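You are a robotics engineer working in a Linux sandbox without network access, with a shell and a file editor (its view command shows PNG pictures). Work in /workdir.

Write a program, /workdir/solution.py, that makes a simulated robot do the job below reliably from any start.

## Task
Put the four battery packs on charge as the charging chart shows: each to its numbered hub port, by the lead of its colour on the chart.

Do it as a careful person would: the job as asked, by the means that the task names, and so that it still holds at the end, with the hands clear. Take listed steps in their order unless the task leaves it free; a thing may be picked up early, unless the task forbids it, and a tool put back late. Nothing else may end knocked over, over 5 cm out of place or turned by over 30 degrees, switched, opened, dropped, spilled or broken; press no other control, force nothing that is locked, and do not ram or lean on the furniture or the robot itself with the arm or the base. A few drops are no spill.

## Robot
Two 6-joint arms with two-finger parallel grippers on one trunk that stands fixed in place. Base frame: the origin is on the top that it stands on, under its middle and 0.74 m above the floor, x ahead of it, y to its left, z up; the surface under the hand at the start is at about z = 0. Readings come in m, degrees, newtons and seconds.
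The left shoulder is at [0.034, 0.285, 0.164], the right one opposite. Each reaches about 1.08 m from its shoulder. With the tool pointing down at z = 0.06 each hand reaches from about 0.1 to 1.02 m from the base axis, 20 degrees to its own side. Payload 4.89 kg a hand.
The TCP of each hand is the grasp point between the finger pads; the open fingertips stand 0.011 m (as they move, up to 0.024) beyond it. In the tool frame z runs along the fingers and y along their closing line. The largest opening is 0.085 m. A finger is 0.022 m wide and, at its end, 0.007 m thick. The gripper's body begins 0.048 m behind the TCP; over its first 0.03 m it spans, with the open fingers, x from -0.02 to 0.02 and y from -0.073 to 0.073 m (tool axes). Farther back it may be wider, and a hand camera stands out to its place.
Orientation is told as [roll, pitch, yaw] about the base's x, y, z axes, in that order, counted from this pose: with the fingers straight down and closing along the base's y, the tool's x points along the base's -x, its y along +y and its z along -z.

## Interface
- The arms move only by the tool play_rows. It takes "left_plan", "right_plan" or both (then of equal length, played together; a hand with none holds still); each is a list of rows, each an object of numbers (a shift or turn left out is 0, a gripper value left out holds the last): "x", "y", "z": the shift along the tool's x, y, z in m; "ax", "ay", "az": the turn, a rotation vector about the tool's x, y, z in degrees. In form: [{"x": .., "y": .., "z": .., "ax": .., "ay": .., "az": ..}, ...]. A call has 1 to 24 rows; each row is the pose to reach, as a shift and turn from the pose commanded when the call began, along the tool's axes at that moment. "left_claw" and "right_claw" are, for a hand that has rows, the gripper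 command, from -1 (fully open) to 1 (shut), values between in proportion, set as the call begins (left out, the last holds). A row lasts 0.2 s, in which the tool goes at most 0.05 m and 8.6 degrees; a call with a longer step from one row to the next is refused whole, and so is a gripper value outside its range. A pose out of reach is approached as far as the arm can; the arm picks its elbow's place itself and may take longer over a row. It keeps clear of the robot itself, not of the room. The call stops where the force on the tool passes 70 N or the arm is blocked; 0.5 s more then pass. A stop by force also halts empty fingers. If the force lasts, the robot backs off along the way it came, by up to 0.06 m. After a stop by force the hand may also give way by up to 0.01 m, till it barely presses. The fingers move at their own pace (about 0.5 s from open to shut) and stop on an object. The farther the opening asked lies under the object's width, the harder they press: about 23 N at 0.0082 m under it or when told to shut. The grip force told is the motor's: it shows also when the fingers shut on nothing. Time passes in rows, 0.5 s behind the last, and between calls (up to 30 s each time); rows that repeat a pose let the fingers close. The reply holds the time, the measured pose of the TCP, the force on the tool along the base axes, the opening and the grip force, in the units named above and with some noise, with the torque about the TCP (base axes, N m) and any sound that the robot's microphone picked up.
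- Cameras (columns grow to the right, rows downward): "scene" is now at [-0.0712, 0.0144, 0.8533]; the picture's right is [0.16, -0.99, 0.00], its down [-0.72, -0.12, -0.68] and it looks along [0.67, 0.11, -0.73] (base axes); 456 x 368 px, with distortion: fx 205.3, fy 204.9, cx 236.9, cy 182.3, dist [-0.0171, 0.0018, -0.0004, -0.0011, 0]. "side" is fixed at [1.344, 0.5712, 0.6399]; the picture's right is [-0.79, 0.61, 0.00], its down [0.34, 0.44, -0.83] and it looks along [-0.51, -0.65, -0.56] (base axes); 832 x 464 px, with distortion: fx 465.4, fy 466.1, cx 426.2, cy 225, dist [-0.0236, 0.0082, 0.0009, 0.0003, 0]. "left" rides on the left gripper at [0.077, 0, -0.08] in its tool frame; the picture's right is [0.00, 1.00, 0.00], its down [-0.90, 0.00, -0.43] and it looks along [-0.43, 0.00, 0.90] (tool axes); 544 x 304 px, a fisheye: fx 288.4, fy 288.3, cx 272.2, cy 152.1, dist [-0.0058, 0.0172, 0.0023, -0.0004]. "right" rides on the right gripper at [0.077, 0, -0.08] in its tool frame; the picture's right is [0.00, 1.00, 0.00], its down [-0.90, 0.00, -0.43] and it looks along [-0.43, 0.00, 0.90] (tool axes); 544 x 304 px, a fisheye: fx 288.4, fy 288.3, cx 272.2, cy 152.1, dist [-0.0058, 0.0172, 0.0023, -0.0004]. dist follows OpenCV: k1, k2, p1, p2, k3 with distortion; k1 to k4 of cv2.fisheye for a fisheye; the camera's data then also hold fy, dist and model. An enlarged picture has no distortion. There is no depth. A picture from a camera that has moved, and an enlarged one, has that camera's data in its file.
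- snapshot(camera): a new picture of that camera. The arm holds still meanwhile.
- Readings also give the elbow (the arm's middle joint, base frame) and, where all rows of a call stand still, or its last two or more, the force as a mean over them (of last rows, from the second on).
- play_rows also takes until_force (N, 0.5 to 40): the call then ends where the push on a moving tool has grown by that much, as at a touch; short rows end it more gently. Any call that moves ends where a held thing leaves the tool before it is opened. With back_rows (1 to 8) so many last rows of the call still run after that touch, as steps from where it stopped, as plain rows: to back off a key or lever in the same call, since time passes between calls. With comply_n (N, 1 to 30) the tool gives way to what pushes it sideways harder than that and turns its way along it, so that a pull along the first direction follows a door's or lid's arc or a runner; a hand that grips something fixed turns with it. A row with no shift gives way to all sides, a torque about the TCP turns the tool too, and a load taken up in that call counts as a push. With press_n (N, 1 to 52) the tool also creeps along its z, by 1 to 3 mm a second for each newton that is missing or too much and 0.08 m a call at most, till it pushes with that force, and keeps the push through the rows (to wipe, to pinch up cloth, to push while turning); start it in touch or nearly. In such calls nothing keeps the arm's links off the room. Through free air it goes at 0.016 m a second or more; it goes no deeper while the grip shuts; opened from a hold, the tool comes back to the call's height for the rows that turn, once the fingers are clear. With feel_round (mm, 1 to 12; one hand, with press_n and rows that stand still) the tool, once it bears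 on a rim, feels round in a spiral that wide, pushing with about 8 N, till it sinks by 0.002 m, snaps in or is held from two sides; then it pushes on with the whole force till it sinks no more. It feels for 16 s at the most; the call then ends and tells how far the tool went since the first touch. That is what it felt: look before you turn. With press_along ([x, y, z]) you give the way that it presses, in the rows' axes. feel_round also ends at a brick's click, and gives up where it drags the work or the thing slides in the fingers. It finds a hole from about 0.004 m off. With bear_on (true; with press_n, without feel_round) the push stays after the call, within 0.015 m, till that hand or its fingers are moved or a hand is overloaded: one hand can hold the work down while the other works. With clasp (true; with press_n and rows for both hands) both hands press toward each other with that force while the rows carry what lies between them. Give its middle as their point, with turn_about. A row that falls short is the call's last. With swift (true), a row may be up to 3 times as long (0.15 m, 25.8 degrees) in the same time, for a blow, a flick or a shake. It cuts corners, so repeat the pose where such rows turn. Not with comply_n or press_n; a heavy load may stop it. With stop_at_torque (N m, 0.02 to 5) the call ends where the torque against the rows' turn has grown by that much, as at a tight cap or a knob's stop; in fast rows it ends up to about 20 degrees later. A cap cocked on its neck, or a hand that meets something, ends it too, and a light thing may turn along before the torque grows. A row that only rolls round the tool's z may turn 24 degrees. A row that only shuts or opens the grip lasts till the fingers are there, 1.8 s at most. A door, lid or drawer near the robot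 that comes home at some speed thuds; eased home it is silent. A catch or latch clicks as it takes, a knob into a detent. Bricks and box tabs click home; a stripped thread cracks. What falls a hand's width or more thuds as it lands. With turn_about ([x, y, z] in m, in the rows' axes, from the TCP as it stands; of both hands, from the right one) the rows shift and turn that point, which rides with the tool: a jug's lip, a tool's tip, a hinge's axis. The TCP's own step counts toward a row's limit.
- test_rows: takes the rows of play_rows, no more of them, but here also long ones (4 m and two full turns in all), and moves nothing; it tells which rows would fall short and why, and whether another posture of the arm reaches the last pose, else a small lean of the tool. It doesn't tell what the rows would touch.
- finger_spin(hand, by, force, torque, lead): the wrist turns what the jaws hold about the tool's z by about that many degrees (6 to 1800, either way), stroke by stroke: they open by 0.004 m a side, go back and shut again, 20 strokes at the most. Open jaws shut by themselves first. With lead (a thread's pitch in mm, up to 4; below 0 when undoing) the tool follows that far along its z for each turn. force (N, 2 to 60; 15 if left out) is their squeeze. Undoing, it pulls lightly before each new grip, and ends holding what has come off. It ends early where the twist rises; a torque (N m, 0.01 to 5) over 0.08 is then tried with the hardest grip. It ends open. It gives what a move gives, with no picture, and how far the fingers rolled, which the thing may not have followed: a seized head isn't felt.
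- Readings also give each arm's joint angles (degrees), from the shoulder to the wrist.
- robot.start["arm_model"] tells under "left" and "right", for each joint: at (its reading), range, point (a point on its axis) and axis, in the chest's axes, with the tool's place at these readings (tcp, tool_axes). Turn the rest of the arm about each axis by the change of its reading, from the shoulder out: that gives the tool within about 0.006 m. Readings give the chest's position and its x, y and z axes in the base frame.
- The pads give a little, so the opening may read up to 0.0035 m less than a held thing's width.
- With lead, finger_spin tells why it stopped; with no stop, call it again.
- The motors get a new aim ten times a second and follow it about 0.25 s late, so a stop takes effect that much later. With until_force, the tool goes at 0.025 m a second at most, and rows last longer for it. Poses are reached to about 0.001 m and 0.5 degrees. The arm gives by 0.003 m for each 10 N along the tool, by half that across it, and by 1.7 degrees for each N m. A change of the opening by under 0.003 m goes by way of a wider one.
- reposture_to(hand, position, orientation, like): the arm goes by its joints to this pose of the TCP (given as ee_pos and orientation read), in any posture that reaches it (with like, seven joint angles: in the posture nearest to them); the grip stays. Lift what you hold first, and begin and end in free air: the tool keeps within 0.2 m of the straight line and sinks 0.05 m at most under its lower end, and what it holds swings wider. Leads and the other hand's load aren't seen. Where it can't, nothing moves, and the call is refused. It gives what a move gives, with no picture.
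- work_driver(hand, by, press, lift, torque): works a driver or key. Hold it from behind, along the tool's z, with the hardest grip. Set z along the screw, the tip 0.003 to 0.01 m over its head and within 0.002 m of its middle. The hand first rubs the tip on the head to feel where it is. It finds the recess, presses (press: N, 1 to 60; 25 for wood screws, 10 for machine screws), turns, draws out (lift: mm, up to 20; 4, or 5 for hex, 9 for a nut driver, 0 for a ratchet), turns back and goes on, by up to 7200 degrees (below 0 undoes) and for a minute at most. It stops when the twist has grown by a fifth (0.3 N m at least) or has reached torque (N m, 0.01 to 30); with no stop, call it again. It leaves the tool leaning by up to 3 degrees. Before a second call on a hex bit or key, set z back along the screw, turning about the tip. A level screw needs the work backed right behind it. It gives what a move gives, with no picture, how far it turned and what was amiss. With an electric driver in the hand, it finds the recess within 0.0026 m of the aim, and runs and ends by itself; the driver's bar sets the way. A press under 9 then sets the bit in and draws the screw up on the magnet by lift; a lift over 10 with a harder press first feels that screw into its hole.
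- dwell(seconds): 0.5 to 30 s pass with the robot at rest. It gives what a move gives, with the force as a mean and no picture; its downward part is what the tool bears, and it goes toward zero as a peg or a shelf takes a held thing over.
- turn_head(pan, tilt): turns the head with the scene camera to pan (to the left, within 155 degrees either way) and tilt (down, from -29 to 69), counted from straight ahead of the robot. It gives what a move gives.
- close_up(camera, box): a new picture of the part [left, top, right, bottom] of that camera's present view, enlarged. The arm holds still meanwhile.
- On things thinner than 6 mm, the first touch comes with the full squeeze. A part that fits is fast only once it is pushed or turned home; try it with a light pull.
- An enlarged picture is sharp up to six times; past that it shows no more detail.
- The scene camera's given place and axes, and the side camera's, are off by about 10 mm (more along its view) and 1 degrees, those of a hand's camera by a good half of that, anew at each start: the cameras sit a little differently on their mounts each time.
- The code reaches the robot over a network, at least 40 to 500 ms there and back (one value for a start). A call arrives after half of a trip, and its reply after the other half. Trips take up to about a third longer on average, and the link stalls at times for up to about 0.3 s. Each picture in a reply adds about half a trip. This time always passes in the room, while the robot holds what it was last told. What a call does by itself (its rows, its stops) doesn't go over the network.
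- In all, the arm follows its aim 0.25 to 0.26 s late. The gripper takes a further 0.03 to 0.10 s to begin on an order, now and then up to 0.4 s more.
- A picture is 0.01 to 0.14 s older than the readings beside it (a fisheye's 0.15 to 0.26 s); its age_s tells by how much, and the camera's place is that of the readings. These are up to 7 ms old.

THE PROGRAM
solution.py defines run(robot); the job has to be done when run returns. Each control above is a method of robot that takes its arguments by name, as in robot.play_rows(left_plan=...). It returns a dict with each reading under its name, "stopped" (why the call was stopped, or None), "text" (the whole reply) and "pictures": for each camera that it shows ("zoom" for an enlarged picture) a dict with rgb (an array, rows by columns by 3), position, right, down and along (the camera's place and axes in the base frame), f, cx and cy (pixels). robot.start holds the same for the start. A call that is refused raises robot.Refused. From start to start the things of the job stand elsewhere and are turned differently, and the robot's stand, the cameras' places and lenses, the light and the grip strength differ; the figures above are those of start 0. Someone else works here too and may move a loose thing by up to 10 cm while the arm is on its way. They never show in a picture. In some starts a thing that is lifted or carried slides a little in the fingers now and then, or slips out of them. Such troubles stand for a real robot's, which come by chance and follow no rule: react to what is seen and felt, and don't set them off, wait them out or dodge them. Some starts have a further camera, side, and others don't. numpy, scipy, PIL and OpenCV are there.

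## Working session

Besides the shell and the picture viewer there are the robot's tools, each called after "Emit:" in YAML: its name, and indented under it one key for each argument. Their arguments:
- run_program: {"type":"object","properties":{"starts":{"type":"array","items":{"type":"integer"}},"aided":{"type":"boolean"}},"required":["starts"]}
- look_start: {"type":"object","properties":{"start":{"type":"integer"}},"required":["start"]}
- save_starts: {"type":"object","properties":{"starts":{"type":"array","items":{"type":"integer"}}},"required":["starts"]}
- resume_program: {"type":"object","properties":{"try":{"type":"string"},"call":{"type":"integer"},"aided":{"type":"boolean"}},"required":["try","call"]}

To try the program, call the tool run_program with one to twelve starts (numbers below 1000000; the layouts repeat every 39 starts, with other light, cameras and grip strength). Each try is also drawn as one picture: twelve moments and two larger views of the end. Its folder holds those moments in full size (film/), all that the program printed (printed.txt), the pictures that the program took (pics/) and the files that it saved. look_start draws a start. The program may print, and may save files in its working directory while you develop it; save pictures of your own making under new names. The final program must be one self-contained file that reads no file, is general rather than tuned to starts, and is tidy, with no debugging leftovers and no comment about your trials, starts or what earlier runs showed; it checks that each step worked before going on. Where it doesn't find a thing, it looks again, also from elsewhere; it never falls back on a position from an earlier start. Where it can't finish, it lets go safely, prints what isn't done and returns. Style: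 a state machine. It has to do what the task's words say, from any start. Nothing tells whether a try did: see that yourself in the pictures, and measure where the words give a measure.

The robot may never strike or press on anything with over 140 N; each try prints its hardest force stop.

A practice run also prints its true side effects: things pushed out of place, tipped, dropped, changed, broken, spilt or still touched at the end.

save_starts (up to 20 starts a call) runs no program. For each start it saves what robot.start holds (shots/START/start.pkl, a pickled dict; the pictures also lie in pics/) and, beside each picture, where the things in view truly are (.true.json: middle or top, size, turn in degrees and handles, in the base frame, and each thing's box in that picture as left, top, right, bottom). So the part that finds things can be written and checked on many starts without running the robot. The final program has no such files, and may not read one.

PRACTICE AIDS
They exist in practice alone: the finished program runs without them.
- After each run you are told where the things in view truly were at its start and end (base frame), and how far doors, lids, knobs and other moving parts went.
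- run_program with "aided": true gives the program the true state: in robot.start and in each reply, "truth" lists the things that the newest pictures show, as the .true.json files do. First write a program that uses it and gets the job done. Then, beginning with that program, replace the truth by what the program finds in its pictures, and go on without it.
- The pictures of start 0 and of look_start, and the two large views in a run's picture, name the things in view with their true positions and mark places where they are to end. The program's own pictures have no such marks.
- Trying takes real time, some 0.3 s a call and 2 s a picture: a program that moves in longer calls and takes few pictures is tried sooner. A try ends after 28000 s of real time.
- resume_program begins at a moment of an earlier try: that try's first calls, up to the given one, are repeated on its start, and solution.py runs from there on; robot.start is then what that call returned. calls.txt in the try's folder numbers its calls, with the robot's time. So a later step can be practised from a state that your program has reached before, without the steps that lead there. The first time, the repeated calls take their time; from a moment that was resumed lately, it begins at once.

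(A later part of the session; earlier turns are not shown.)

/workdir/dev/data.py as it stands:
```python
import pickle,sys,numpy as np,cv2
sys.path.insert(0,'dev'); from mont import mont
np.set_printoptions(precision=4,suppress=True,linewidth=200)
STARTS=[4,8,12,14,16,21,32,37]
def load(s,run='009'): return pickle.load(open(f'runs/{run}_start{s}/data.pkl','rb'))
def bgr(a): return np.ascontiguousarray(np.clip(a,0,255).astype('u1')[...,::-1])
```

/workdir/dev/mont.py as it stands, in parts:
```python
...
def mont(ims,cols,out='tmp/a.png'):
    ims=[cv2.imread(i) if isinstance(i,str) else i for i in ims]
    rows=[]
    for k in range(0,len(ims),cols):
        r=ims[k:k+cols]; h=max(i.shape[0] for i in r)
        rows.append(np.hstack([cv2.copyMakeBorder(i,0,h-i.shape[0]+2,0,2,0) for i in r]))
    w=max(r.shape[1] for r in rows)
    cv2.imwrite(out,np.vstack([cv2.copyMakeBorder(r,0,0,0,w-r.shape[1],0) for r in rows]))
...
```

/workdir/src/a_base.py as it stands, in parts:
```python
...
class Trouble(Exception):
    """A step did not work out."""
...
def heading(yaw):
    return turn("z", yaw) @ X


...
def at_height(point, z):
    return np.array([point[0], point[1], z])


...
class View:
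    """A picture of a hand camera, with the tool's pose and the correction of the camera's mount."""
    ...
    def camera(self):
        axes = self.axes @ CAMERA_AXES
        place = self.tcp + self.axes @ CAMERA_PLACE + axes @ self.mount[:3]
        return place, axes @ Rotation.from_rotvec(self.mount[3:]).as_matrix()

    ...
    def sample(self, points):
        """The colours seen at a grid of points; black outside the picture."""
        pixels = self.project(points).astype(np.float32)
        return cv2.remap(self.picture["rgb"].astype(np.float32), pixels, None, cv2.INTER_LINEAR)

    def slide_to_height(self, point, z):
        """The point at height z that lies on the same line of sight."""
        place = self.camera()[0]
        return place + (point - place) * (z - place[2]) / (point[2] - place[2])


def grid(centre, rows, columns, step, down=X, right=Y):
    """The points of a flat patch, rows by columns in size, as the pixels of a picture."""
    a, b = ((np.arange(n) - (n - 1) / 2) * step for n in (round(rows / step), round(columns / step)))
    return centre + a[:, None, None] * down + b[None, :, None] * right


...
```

View /workdir/tmp/a.png

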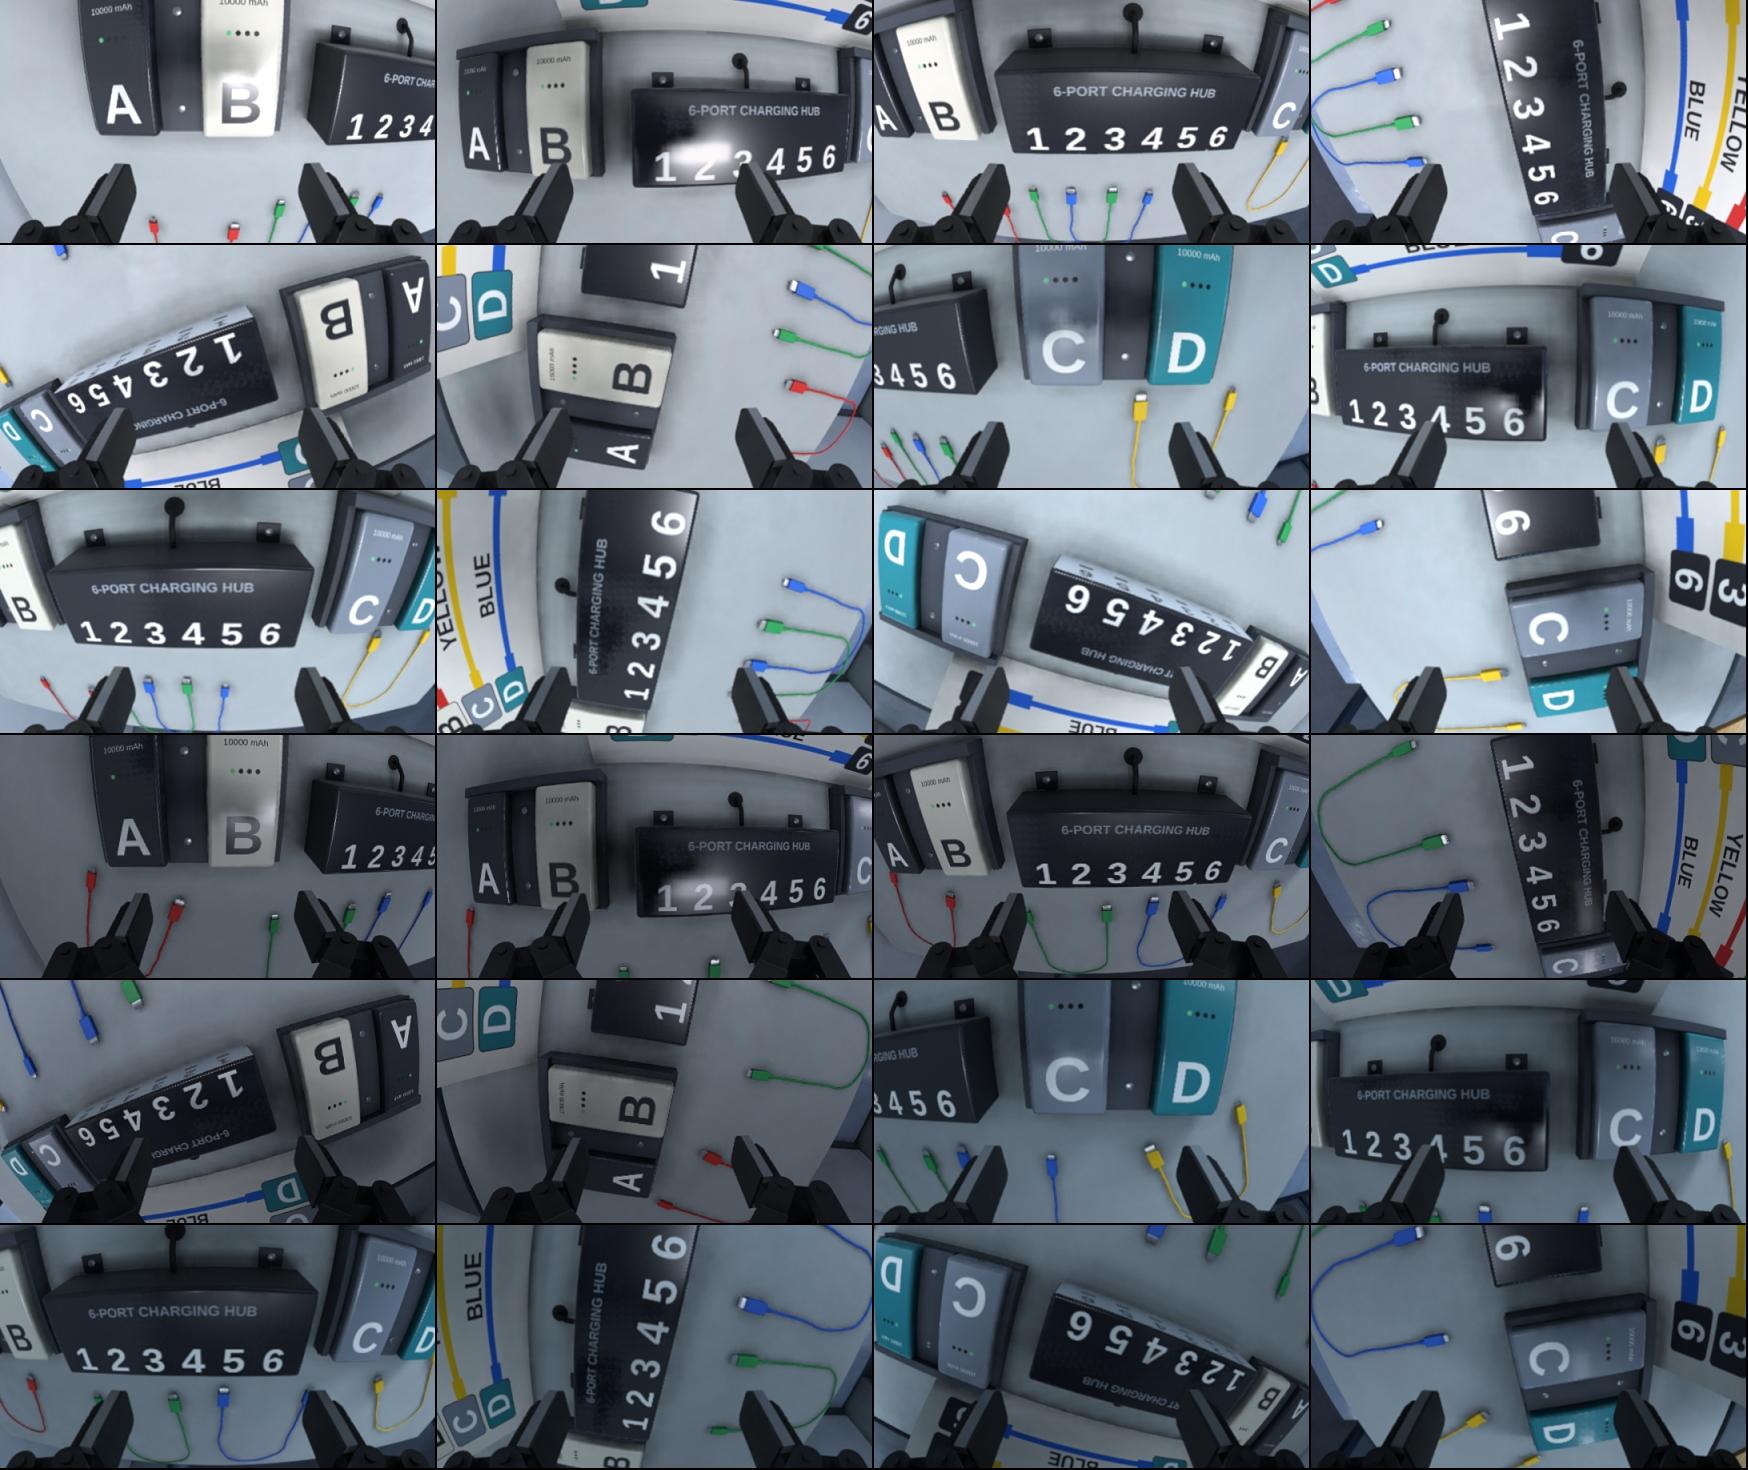

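View /workdir/tmp/b.png

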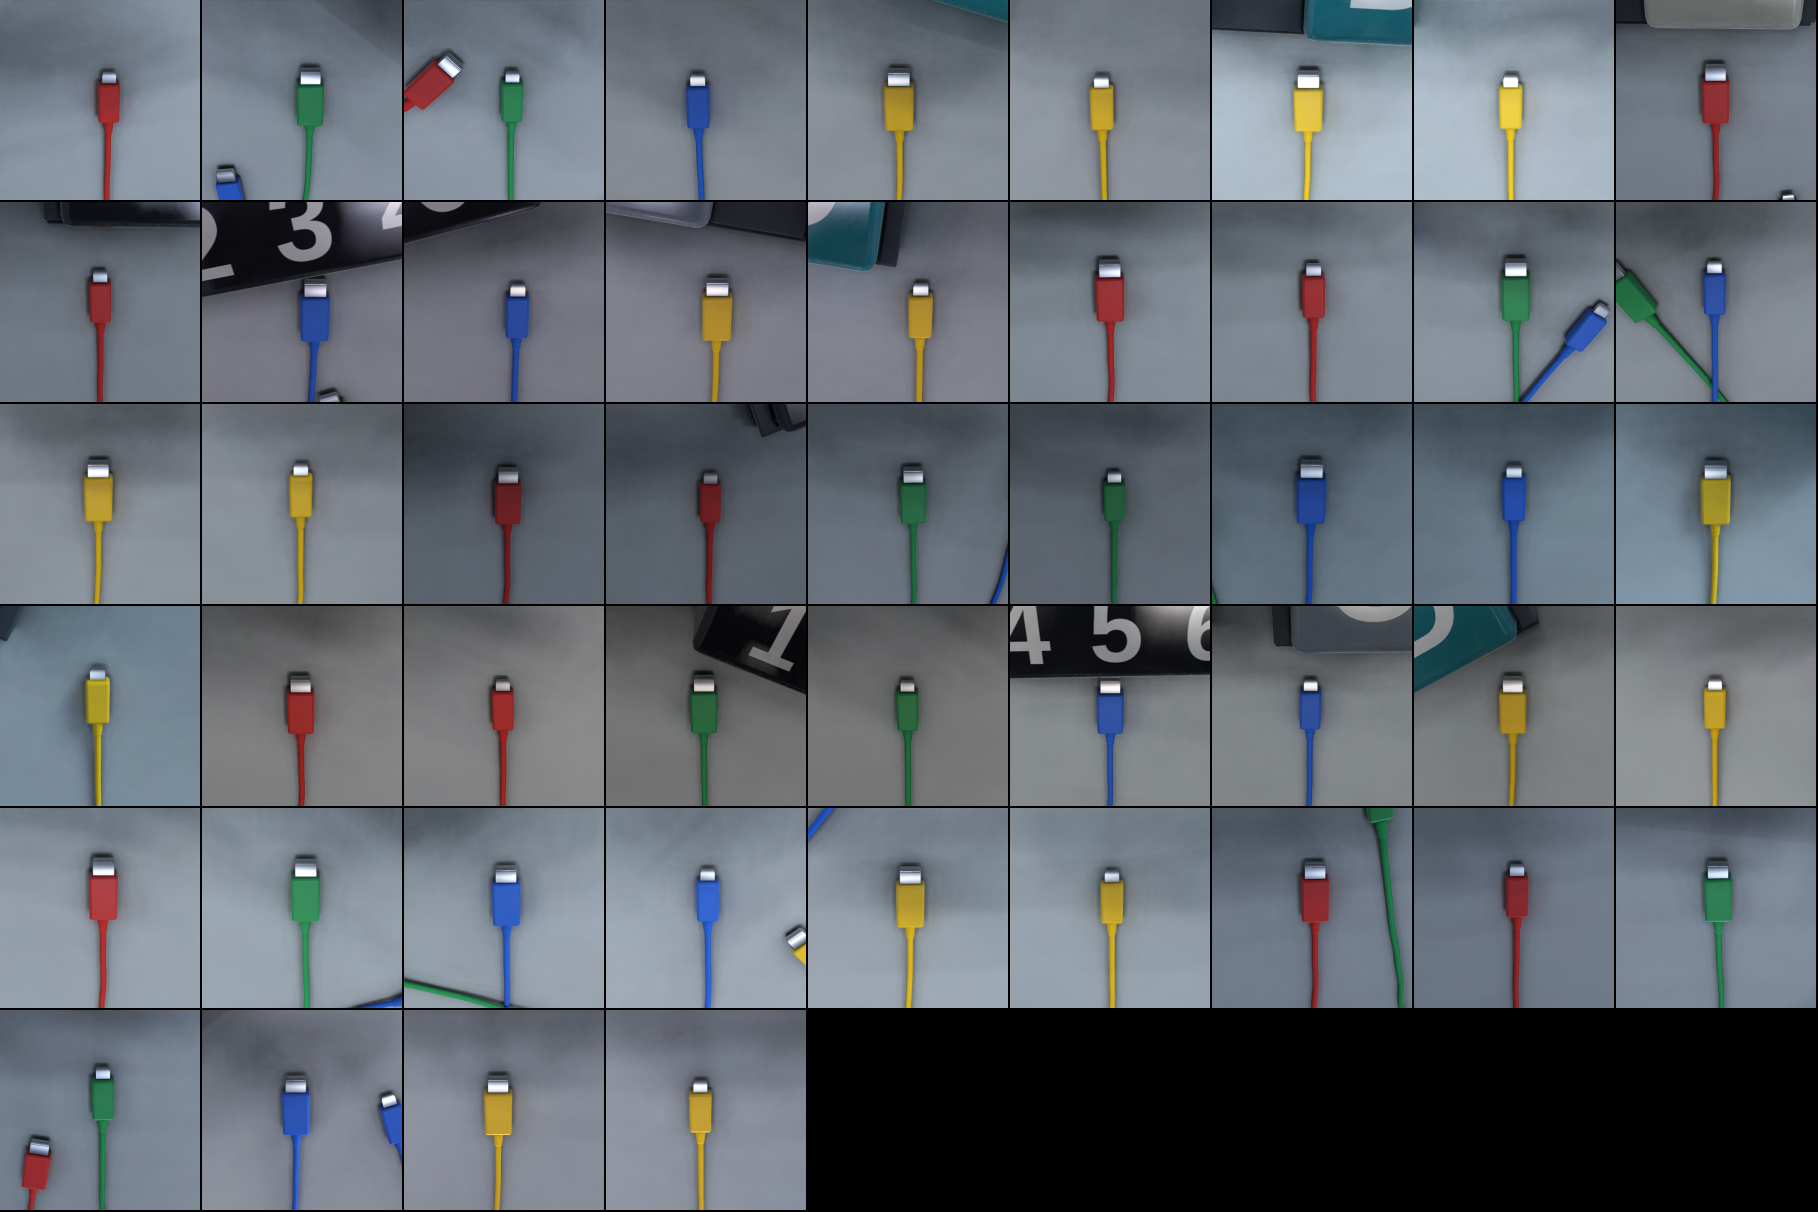

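```bash
cd /workdir && python3 - <<'E'
L=open('tmp/glyphs.txt').read().split('\n')
dig='\n'.join(L[10:30]); let='\n'.join(L[30:51])
open('src/b_glyphs.py','w').write('''

# ---------------------------------------------------------------- printed labels

DIGIT_SHAPES = """
%s
"""
LETTER_SHAPES = """
%s
"""
'''%(dig,let))
E
cat > src/c_labels.py <<'E'
DIGITS, LETTERS = "123456", "ABCD"
PORT_PITCH, SOCKET_HEIGHT = 0.036, 0.028
HUB_TOP, PACK_TOP = 0.060, 0.041
DIGIT_SETBACK, LETTER_SETBACK = 0.021, 0.035


def parse_shapes(text, names, pixel):
    rows = [line.split() for line in text.strip().splitlines()]
    return {name: (np.pad(np.float32([[".+#".index(c) for c in row[i]] for row in rows]), 1), pixel)
            for i, name in enumerate(names)}


SHAPES = {**parse_shapes(DIGIT_SHAPES, DIGITS, 0.0015), **parse_shapes(LETTER_SHAPES, LETTERS, 0.002)}


def label_map(view, name, centre, rows, columns, step, scale=1.0, down=X, right=Y):
    """How well the label matches at each point of a flat patch; gives the matches and the points."""
    shape, pixel = SHAPES[name]
    size = np.round(np.array(shape.shape) * pixel * scale / step).astype(int)
    template = cv2.resize(shape, tuple(size[::-1]), interpolation=cv2.INTER_CUBIC)
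    points = grid(centre, rows, columns, step, down, right)
    span = (np.array(points.shape[:2]) + size - 1) * step
    grey = view.sample(grid(centre, *span, step, down, right)).mean(axis=-1)
    match = cv2.matchTemplate(grey, template, cv2.TM_CCOEFF_NORMED)
    return (np.abs(match) if name in LETTERS else match), points


def peak(values, points):
    """The highest value and its point, refined between the pixels."""
    row, column = np.unravel_index(np.argmax(values[1:-1, 1:-1]), np.array(values.shape) - 2)
    near, around = values[row:row + 3, column:column + 3], points[row:row + 3, column:column + 3]
    point = around[1, 1].copy()
    for (before, middle, after), way in ((near[:, 1], around[2, 1] - point), (near[1], around[1, 2] - point)):
        point += way * np.clip((after - before) / max(2 * (2 * middle - before - after), 1e-9), -1, 1)
    return near[1, 1], point


def find_label(view, name, near, reach=0.012):
    """The middle of a label on the hub or a pack, or None."""
    match, point = peak(*label_map(view, name, near, 2 * reach, 2 * reach, 0.0005))
    return point if match > 0.8 else None


def port_offset(digit):
    return (DIGITS.index(digit) - (len(DIGITS) - 1) / 2) * PORT_PITCH


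def find_hub(view):
    """The middle of the hub's row of digits, or None."""
    centre = at_height(view.camera()[0], HUB_TOP)
    maps = [label_map(view, digit, centre + port_offset(digit) * Y, 0.4, 0.9, 0.001)[0] for digit in DIGITS]
    clearest = np.sort(maps, axis=0)[2:].mean(axis=0)
    match, point = peak(clearest, grid(centre, 0.4, 0.9, 0.001))
    return point if match > 0.7 else None


def find_packs(view, hub):
    """The letters of the packs in line with the hub, as far as the view shows them."""
    centre = at_height(hub, PACK_TOP)
    found = {name: peak(*label_map(view, name, centre, 0.12, 1.0, 0.001)) for name in LETTERS}
    packs = {}
    for name, (match, point) in sorted(found.items(), key=lambda item: -item[1][0]):
        if match > 0.75 and all(np.linalg.norm(point - other) > 0.04 for other in packs.values()):
            packs[name] = point
    return packs


def calibrate(views, labels):
    """Fits the camera's mount, the hub and the letters to views from several sides.

    Gives the mount, the hub's yaw and the places of the labels that were seen twice or more.
    """
    for _ in range(2):
        sightings = [(view, name, find_label(view, name, near)) for view in views for name, near in labels.items()]
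        rays = [(view, name, (point - view.camera()[0]) @ view.camera()[1])
                for view, name, point in sightings if point is not None]
        names = [name for _, name, _ in rays]
        letters = [name for name in LETTERS if names.count(name) >= 2]
        rays = [ray for ray in rays if ray[1] in DIGITS or ray[1] in letters]
        if len({id(view) for view, _, _ in rays}) < len(views) - 1 or len(rays) < 3 * len(views):
            raise Trouble("too few labels were seen to calibrate the hand's camera")

        def places(values):
            hub, across = at_height(values[6:8], HUB_TOP), heading(values[8] + 90)
            return {**{digit: hub + port_offset(digit) * across for digit in DIGITS},
                    **{name: at_height(values[9 + 2 * i:], PACK_TOP) for i, name in enumerate(letters)}}

        def misses(values):
            where, found = places(values), [values[:3] / 0.02, values[3:6] / 0.05]
            for view, name, ray in rays:
                view.mount = values[:6]
                place, axes = view.camera()
                found.append((view.slide_to_height(place + axes @ ray, where[name][2]) - where[name])[:2] * 1000)
            return np.concatenate(found)

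        hub = np.mean([labels[digit] for digit in DIGITS], axis=0)
        guess = np.concatenate([views[0].mount, hub[:2], [0.0], *(labels[name][:2] for name in letters)])
        fit = least_squares(misses, guess, loss="soft_l1", f_scale=0.3, x_scale="jac")
        labels = {**labels, **places(fit.x)}
        for view in views:
            view.mount = fit.x[:6]
    if np.median(np.abs(fit.fun)) > 0.6:
        raise Trouble("the views of the hub do not agree")
    return fit.x[:6], fit.x[8], places(fit.x)
E
cat > dev/build.sh <<'E'
cat src/*.py > main.py
E
sh dev/build.sh; cat > tmp/t.py <<'E'
import sys,time; sys.path[:0]=['.','dev']
from data import *; import main; from main import *
M={}
for s in STARTS:
    d=load(s); hy=d['hy']
    for h in('right','left'):
        V=lambda k:View(mount=np.zeros(6),**d['views'][h+'_'+k])
        t=time.time()
        v=V('wide'); hub=find_hub(v); o=f'{s} {h} hub {hub}'
        if hub is None: hub=find_hub(V('cal2')); o+=f' -> {hub}'
        packs=find_packs(v,hub)
        labels={**{k:hub+port_offset(k)*Y for k in DIGITS},**packs}
        views=[V('cal%d'%i) for i in range(6)]
        m,yaw,pl=calibrate(views,labels); M[s,h]=m
        true={**{k:np.array([0.709,hy+port_offset(k),0.06]) for k in '16'},**{k:np.array([0.695,hy+o_,0.041]) for k,o_ in zip('ABCD',(-.31,-.2,.2,.31))}}
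        n=[sum(find_label(v,k,p) is not None for k,p in pl.items()) for v in views]
        r=[np.linalg.norm(q-p)*1000 for v in views for k,p in pl.items() for q in [find_label(v,k,p)] if q is not None]
        print(o,list(packs),'m',m[:3]*1000,np.degrees(m[3:]).round(2),'yaw %.2f'%yaw,n,'res %.2f %.2f'%(np.median(r),max(r)),'%.1fs'%(time.time()-t))
        print('     ',{k:((pl[k]-true[k])[:2]*1000).round(2).tolist() for k in true if k in pl})
pickle.dump(M,open('tmp/M.pkl','wb'))
E
python3 tmp/t.py
```

```text
4 right hub [ 0.7113 -0.0493  0.06  ] ['A', 'B', 'D', 'C'] m [-5.122  -0.4004 -7.5495] [0.17 0.16 0.03] yaw 0.01 [6, 5, 9, 6, 9, 3] res 0.21 0.73 4.1s
      {'1': [0.98, 0.05], '6': [0.95, 0.05], 'A': [0.24, 0.08], 'B': [0.29, 0.28], 'C': [0.4, -0.1]}
4 left hub [ 0.716  -0.0597  0.06  ] ['B', 'D'] m [ 5.5792 -1.474   7.05  ] [ 0.72 -0.22 -0.04] yaw 0.00 [4, 6, 8, 6, 8, 2] res 0.12 0.33 3.7s
      {'1': [0.99, -0.05], '6': [0.99, -0.05], 'B': [0.56, -0.05], 'D': [0.13, -0.11]}
8 right hub None -> [ 0.7072 -0.0999  0.06  ] ['B', 'C', 'A', 'D'] m [0.7113 2.5432 5.2593] [0.11 0.11 0.23] yaw 0.04 [5, 5, 9, 6, 9, 3] res 0.16 0.54 5.0s
      {'1': [1.01, 0.16], '6': [0.88, 0.16], 'A': [0.38, -0.15], 'B': [0.42, 0.07], 'C': [0.26, 0.33]}
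8 left hub [ 0.7132 -0.106   0.06  ] ['B'] m [ 1.6693 -5.0195  3.9548] [-0.23  0.06 -0.06] yaw -0.04 [3, 6, 7, 6, 7, 0] res 0.13 0.34 3.1s
      {'1': [1.01, -0.28], '6': [1.13, -0.28], 'B': [0.59, -0.56]}
12 right hub [ 0.7104 -0.0995  0.06  ] ['C', 'A', 'D', 'B'] m [ 2.6958  2.0434 -4.3251] [ 0.43 -0.64  0.14] yaw -0.11 [6, 5, 9, 6, 9, 3] res 0.16 0.47 4.2s
      {'1': [0.93, 0.01], '6': [1.27, 0.01], 'A': [0.07, -0.1], 'B': [0.3, 0.14], 'C': [0.76, 0.39]}Traceback (most recent call last):
  File "/workdir/tmp/t.py", line 14, in <module>
    m,yaw,pl=calibrate(views,labels); M[s,h]=m
             ~~~~~~~~~^^^^^^^^^^^^^^
  File "/workdir/main.py", line 355, in calibrate
    raise Trouble("too few labels were seen to calibrate the hand's camera")
main.Trouble: too few labels were seen to calibrate the hand's camera
```

```bash
cd /workdir && cat > tmp/t2.py <<'E'
import sys,time; sys.path[:0]=['.','dev']
from data import *; import main; from main import *
ims=[]
for s in STARTS:
    d=load(s); hy=d['hy']
    for h in('right','left'):
      for tag in ('wide','over1'):
        v=View(mount=np.zeros(6),**d['views'][h+'_'+tag])
        c=np.array([0.71,hy,PACK_TOP])
        o=[]
        for n in LETTERS:
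            m,p=peak(*label_map(v,n,c,0.12,1.0,0.001)); o.append('%s %.2f y%.3f'%(n,m,p[1]-hy))
        print(s,h,tag,o,find_hub(v))
        if h=='left' and tag=='wide': ims.append(bgr(v.sample(grid(c,0.12,1.0,0.001))))
mont(ims,1)
E
python3 tmp/t2.py
```

```text
4 right wide ['A 0.97 y-0.302', 'B 0.96 y-0.194', 'C 0.97 y0.198', 'D 0.96 y0.304'] [ 0.7113 -0.0493  0.06  ]
4 right over1 ['A 0.75 y-0.305', 'B 0.56 y0.194', 'C 0.60 y0.194', 'D 0.51 y0.193'] [ 0.7149 -0.0516  0.06  ]
4 left wide ['A 0.55 y-0.213', 'B 0.94 y-0.212', 'C 0.72 y0.307', 'D 0.94 y0.308'] [ 0.716  -0.0597  0.06  ]
4 left over1 ['A 0.52 y0.074', 'B 0.46 y0.195', 'C 0.46 y0.406', 'D 0.47 y0.307'] [ 0.7127 -0.0587  0.06  ]
8 right wide ['A 0.96 y-0.315', 'B 0.97 y-0.204', 'C 0.97 y0.202', 'D 0.94 y0.312'] None
8 right over1 ['A 0.63 y-0.313', 'B 0.43 y0.185', 'C 0.38 y0.200', 'D 0.46 y-0.313'] [ 0.7051 -0.0999  0.06  ]
8 left wide ['A 0.50 y0.075', 'B 0.89 y-0.208', 'C 0.64 y-0.208', 'D 0.70 y-0.208'] [ 0.7132 -0.106   0.06  ]
8 left over1 ['A 0.52 y0.077', 'B 0.48 y0.310', 'C 0.39 y0.393', 'D 0.42 y-0.184'] [ 0.7108 -0.106   0.06  ]
12 right wide ['A 0.97 y-0.304', 'B 0.97 y-0.197', 'C 0.97 y0.200', 'D 0.96 y0.310'] [ 0.7104 -0.0995  0.06  ]
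12 right over1 ['A 0.76 y-0.309', 'B 0.56 y-0.308', 'C 0.39 y-0.309', 'D 0.44 y-0.216'] [ 0.7113 -0.1025  0.06  ]
12 left wide ['A 0.56 y-0.201', 'B 0.95 y-0.200', 'C 0.68 y-0.201', 'D 0.80 y0.319'] [ 0.718  -0.0991  0.06  ]
12 left over1 ['A 0.55 y0.085', 'B 0.50 y-0.202', 'C 0.47 y0.371', 'D 0.49 y0.320'] [ 0.7144 -0.0998  0.06  ]
14 right wide ['A 0.97 y-0.314', 'B 0.96 y-0.202', 'C 0.97 y0.200', 'D 0.96 y0.308'] [ 0.7054 -0.0502  0.06  ]
14 right over1 ['A 0.62 y-0.312', 'B 0.44 y0.180', 'C 0.43 y0.196', 'D 0.46 y-0.312'] [ 0.7048 -0.0512  0.06  ]
14 left wide ['A 0.55 y-0.204', 'B 0.96 y-0.204', 'C 0.71 y0.306', 'D 0.96 y0.307'] [ 0.7046 -0.0525  0.06  ]
14 left over1 ['A 0.53 y0.079', 'B 0.48 y-0.205', 'C 0.39 y-0.184', 'D 0.43 y-0.185'] [ 0.7037 -0.0534  0.06  ]
16 right wide ['A 0.96 y-0.304', 'B 0.96 y-0.198', 'C 0.93 y0.185', 'D 0.91 y0.287'] [ 0.7069 -0.0071  0.06  ]
16 right over1 ['A 0.75 y-0.308', 'B 0.65 y0.178', 'C 0.87 y0.178', 'D 0.71 y0.178'] [ 0.7138 -0.0112  0.06  ]
16 left wide ['A 0.54 y-0.218', 'B 0.92 y-0.217', 'C 0.76 y0.198', 'D 0.96 y0.310'] [ 0.7055 -0.0084  0.06  ]
16 left over1 ['A 0.55 y0.075', 'B 0.44 y0.311', 'C 0.42 y0.394', 'D 0.36 y0.310'] [ 0.6999 -0.0094  0.06  ]
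21 right wide ['A 0.97 y-0.308', 'B 0.78 y-0.200', 'C 0.97 y0.199', 'D 0.70 y0.200'] [0.7141 0.0478 0.06  ]
21 right over1 ['A 0.88 y-0.308', 'B 0.57 y-0.200', 'C 0.51 y0.197', 'D 0.42 y-0.201'] [0.7153 0.047  0.06  ]
21 left wide ['A 0.96 y-0.307', 'B 0.96 y-0.197', 'C 0.83 y0.195', 'D 0.94 y0.301'] [0.7099 0.0506 0.06  ]
21 left over1 ['A 0.52 y0.082', 'B 0.50 y0.307', 'C 0.40 y-0.175', 'D 0.43 y0.306'] [0.7133 0.0507 0.06  ]
32 right wide ['A 0.97 y-0.311', 'B 0.96 y-0.200', 'C 0.97 y0.201', 'D 0.96 y0.310'] [ 0.7021 -0.0991  0.06  ]
32 right over1 ['A 0.54 y-0.309', 'B 0.45 y0.182', 'C 0.46 y-0.310', 'D 0.49 y-0.309'] [ 0.7026 -0.0988  0.06  ]
32 left wide ['A 0.56 y-0.196', 'B 0.95 y-0.195', 'C 0.68 y-0.196', 'D 0.80 y0.310'] [ 0.7055 -0.0978  0.06  ]
32 left over1 ['A 0.52 y0.084', 'B 0.74 y-0.193', 'C 0.50 y-0.193', 'D 0.57 y-0.193'] [ 0.7067 -0.0971  0.06  ]
37 right wide ['A 0.98 y-0.310', 'B 0.80 y-0.200', 'C 0.96 y0.191', 'D 0.75 y0.192'] [0.7021 0.0462 0.06  ]
37 right over1 ['A 0.61 y-0.310', 'B 0.54 y0.187', 'C 0.61 y0.187', 'D 0.48 y0.187'] [0.7054 0.0448 0.06  ]
37 left wide ['A 0.96 y-0.315', 'B 0.96 y-0.204', 'C 0.87 y0.194', 'D 0.96 y0.302'] [0.7112 0.0463 0.06  ]
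37 left over1 ['A 0.51 y0.078', 'B 0.50 y-0.204', 'C 0.40 y-0.205', 'D 0.49 y0.304'] [0.7128 0.0466 0.06  ]
```

View /workdir/tmp/a.png

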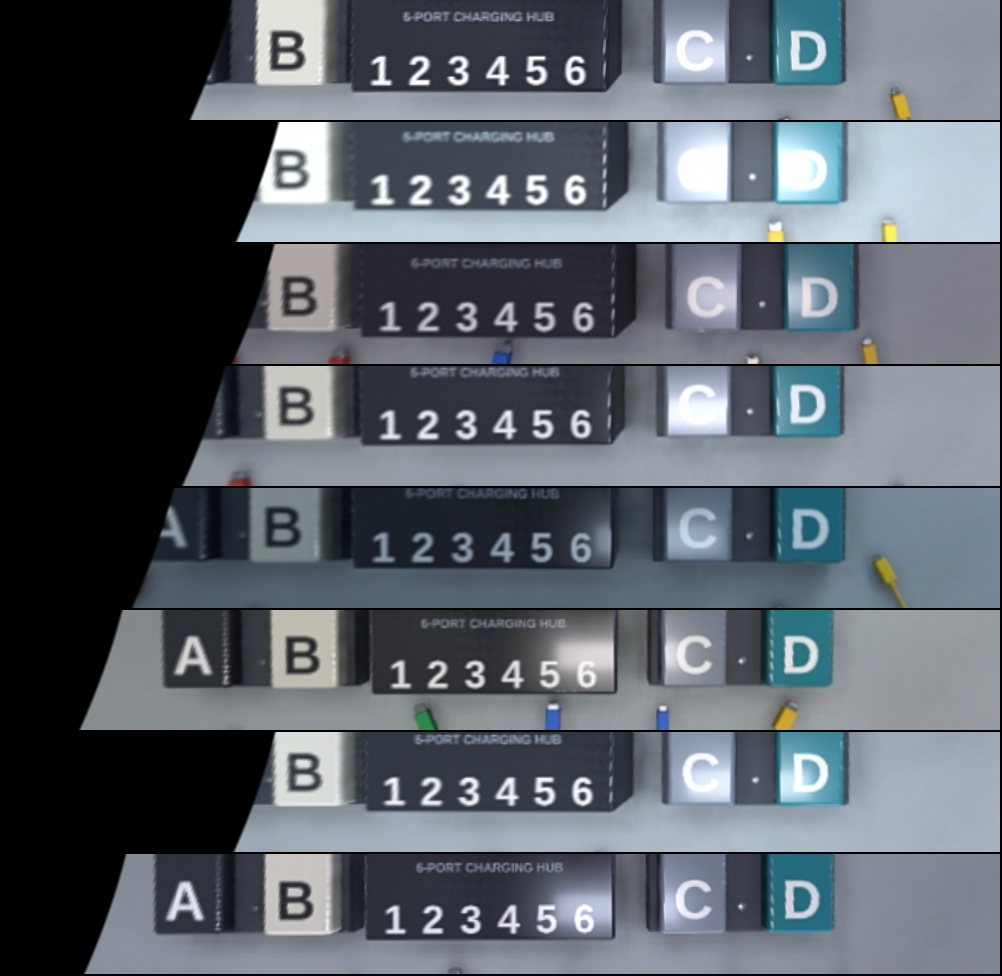

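```bash
cd /workdir && python3 - <<'E'
s=open('src/c_labels.py').read()
s=s.replace("DIGIT_SETBACK, LETTER_SETBACK = 0.021, 0.035","DIGIT_SETBACK, LETTER_SETBACK = 0.020, 0.0345")
s=s.replace("def find_label(view, name, near, reach=0.012):","def find_label(view, name, near, reach=0.022):")
s=s.replace("return point if match > 0.8 else None\n\n\ndef port","return point if match > 0.85 else None\n\n\ndef port")
a=s.index("def find_packs"); b=s.index("def calibrate")
s=s[:a]+'''def find_packs(view, hub):
    """The letters of the packs in line with the hub, as far as the view shows them."""
    centre = at_height(hub, PACK_TOP)
    found = {name: peak(*label_map(view, name, centre, 0.12, 1.0, 0.001)) for name in LETTERS}
    return {name: point for name, (match, point) in found.items() if match > 0.87}


'''+s[b:]
open('src/c_labels.py','w').write(s)
E
sh dev/build.sh; cat > tmp/t.py <<'E'
import sys,time; sys.path[:0]=['.','dev']
from data import *; import main; from main import *
M={}
for s in STARTS:
    d=load(s); hy=d['hy']
    for h in('right','left'):
        V=lambda k:View(mount=np.zeros(6),**d['views'][h+'_'+k])
        t=time.time()
        true={**{k:np.array([0.710,hy+port_offset(k),0.06]) for k in DIGITS},**{k:np.array([0.6955,hy+o_,0.041]) for k,o_ in zip('ABCD',(-.31,-.2,.2,.31))}}
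        labels={k:p+[0.005,-0.006,0] for k,p in true.items()}
        views=[V('cal%d'%i) for i in range(6)]
        m,yaw,pl=calibrate(views,labels); M[s,h]=m
        n=[sum(find_label(v,k,p) is not None for k,p in pl.items()) for v in views]
        r=[np.linalg.norm(q-p)*1000 for v in views for k,p in pl.items() for q in [find_label(v,k,p)] if q is not None]
        print(s,h,'m',(m[:3]*1000).round(1),np.degrees(m[3:]).round(2),'yaw %.2f'%yaw,n,'res %.2f %.2f'%(np.median(r),max(r)),'%.1fs'%(time.time()-t),{k:((pl[k]-true[k])[:2]*1000).round(2).tolist() for k in '16ABCD' if k in pl})
pickle.dump(M,open('tmp/M.pkl','wb'))
E
python3 tmp/t.py
```

```text
4 right m [-5.1 -0.4 -7.6] [0.17 0.16 0.04] yaw 0.01 [6, 5, 9, 6, 9, 3] res 0.21 0.74 3.7s {'1': [-0.01, 0.04], '6': [-0.04, 0.04], 'A': [-0.27, 0.08], 'B': [-0.21, 0.28], 'C': [-0.08, -0.09]}
4 left m [ 5.6 -1.5  7. ] [ 0.72 -0.22 -0.03] yaw -0.01 [5, 7, 9, 6, 9, 3] res 0.13 0.33 3.8s {'1': [-0.03, -0.06], '6': [-0.0, -0.06], 'B': [0.01, -0.08], 'C': [-0.19, 0.27], 'D': [-0.32, -0.1]}
8 right m [0.7 2.5 5.3] [0.11 0.11 0.23] yaw 0.04 [5, 5, 9, 6, 9, 3] res 0.16 0.54 3.5s {'1': [0.02, 0.16], '6': [-0.1, 0.16], 'A': [-0.12, -0.15], 'B': [-0.08, 0.07], 'C': [-0.23, 0.34]}
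8 left m [ 1.8 -5.1  4. ] [-0.24  0.03 -0.03] yaw -0.04 [5, 8, 8, 5, 9, 2] res 0.14 0.36 3.4s {'1': [-0.05, -0.27], '6': [0.09, -0.27], 'B': [-0.04, -0.49], 'C': [0.01, 0.35], 'D': [-0.18, 0.08]}
12 right m [ 2.7  2.1 -4.3] [ 0.43 -0.64  0.14] yaw -0.10 [6, 5, 9, 6, 9, 3] res 0.16 0.48 3.7s {'1': [-0.07, 0.01], '6': [0.25, 0.01], 'A': [-0.42, -0.1], 'B': [-0.2, 0.14], 'C': [0.25, 0.4]}
12 left m [-4.4 -6.4  8.6] [ 0.32 -0.49 -0.06] yaw -0.03 [6, 8, 8, 5, 9, 3] res 0.17 0.48 4.3s {'1': [-0.01, 0.07], '6': [0.09, 0.07], 'B': [-0.09, 0.39], 'C': [0.01, 0.37], 'D': [-0.14, -0.16]}
14 right m [-1.4  3.8  3.7] [0.12 0.33 0.39] yaw -0.03 [5, 5, 9, 7, 9, 3] res 0.16 0.37 4.4s {'1': [0.02, 0.02], '6': [0.12, 0.02], 'A': [-0.37, -0.35], 'B': [-0.3, -0.02], 'C': [-0.0, 0.28]}
14 left m [1.  2.3 1.6] [-0.66  0.11  0.33] yaw -0.14 [6, 5, 9, 7, 9, 3] res 0.18 0.49 4.4s {'1': [-0.31, -0.07], '6': [0.12, -0.07], 'B': [-0.67, 0.03], 'C': [0.2, 0.28], 'D': [0.16, -0.22]}
16 right m [ -3.9   3.1 -13.7] [0.3  0.43 0.73] yaw -0.10 [5, 5, 9, 7, 9, 3] res 0.17 0.40 3.7s {'1': [0.04, 0.04], '6': [0.36, 0.04], 'A': [-0.5, -0.07], 'B': [-0.27, 0.18], 'C': [0.38, 0.49]}
16 left m [-1.3  1.5 10.5] [-0.37  0.7  -0.19] yaw 0.05 [5, 7, 8, 6, 9, 3] res 0.19 0.35 4.4s {'1': [0.13, -0.09], '6': [-0.02, -0.09], 'B': [0.11, -0.29], 'C': [-0.3, 0.36], 'D': [-0.39, -0.09]}
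21 right m [ 4.  -1.1 -7.3] [ 0.3  -0.69 -0.12] yaw -0.04 [6, 4, 9, 6, 9, 3] res 0.15 0.45 4.3s {'1': [-0.1, -0.02], '6': [0.03, -0.02], 'A': [-0.38, -0.12], 'B': [-0.22, 0.12], 'C': [-0.07, 0.26]}
21 left m [-1.  -5.3 -9.7] [-0.9   0.49  0.07] yaw -0.05 [6, 7, 9, 7, 9, 3] res 0.13 0.45 4.9s {'1': [-0.0, -0.17], '6': [0.15, -0.17], 'B': [-0.24, -0.35], 'C': [0.02, 0.2], 'D': [-0.07, -0.25]}
32 right m [-2.5  6.9  3.3] [-0.06  0.13  0.18] yaw -0.09 [5, 4, 8, 6, 8, 3] res 0.25 1.95 3.6s {'1': [-0.12, -0.25], '6': [0.15, -0.25], 'A': [-0.77, -0.62], 'B': [-0.56, -0.29]}
32 left m [-0.1  3.4 -0.6] [-0.1  -0.24 -0.08] yaw -0.07 [6, 6, 9, 7, 9, 3] res 0.21 0.48 3.9s {'1': [-0.14, -0.06], '6': [0.07, -0.06], 'B': [-0.46, 0.2], 'C': [0.12, 0.25], 'D': [0.05, -0.32]}
37 right m [-3.9  5.9 -2. ] [-0.08  0.63  0.35] yaw -0.03 [5, 4, 9, 7, 9, 3] res 0.20 0.46 3.7s {'1': [-0.01, -0.06], '6': [0.1, -0.06], 'A': [-0.35, -0.18], 'B': [-0.22, 0.1], 'C': [0.1, 0.15]}
37 left m [ 1.8 -0.2 -4.2] [0.08 0.47 0.22] yaw -0.02 [6, 7, 9, 6, 9, 3] res 0.16 0.57 3.8s {'1': [0.0, 0.01], '6': [0.06, 0.01], 'B': [0.13, -0.27], 'C': [-0.14, 0.31], 'D': [-0.27, -0.12]}
```

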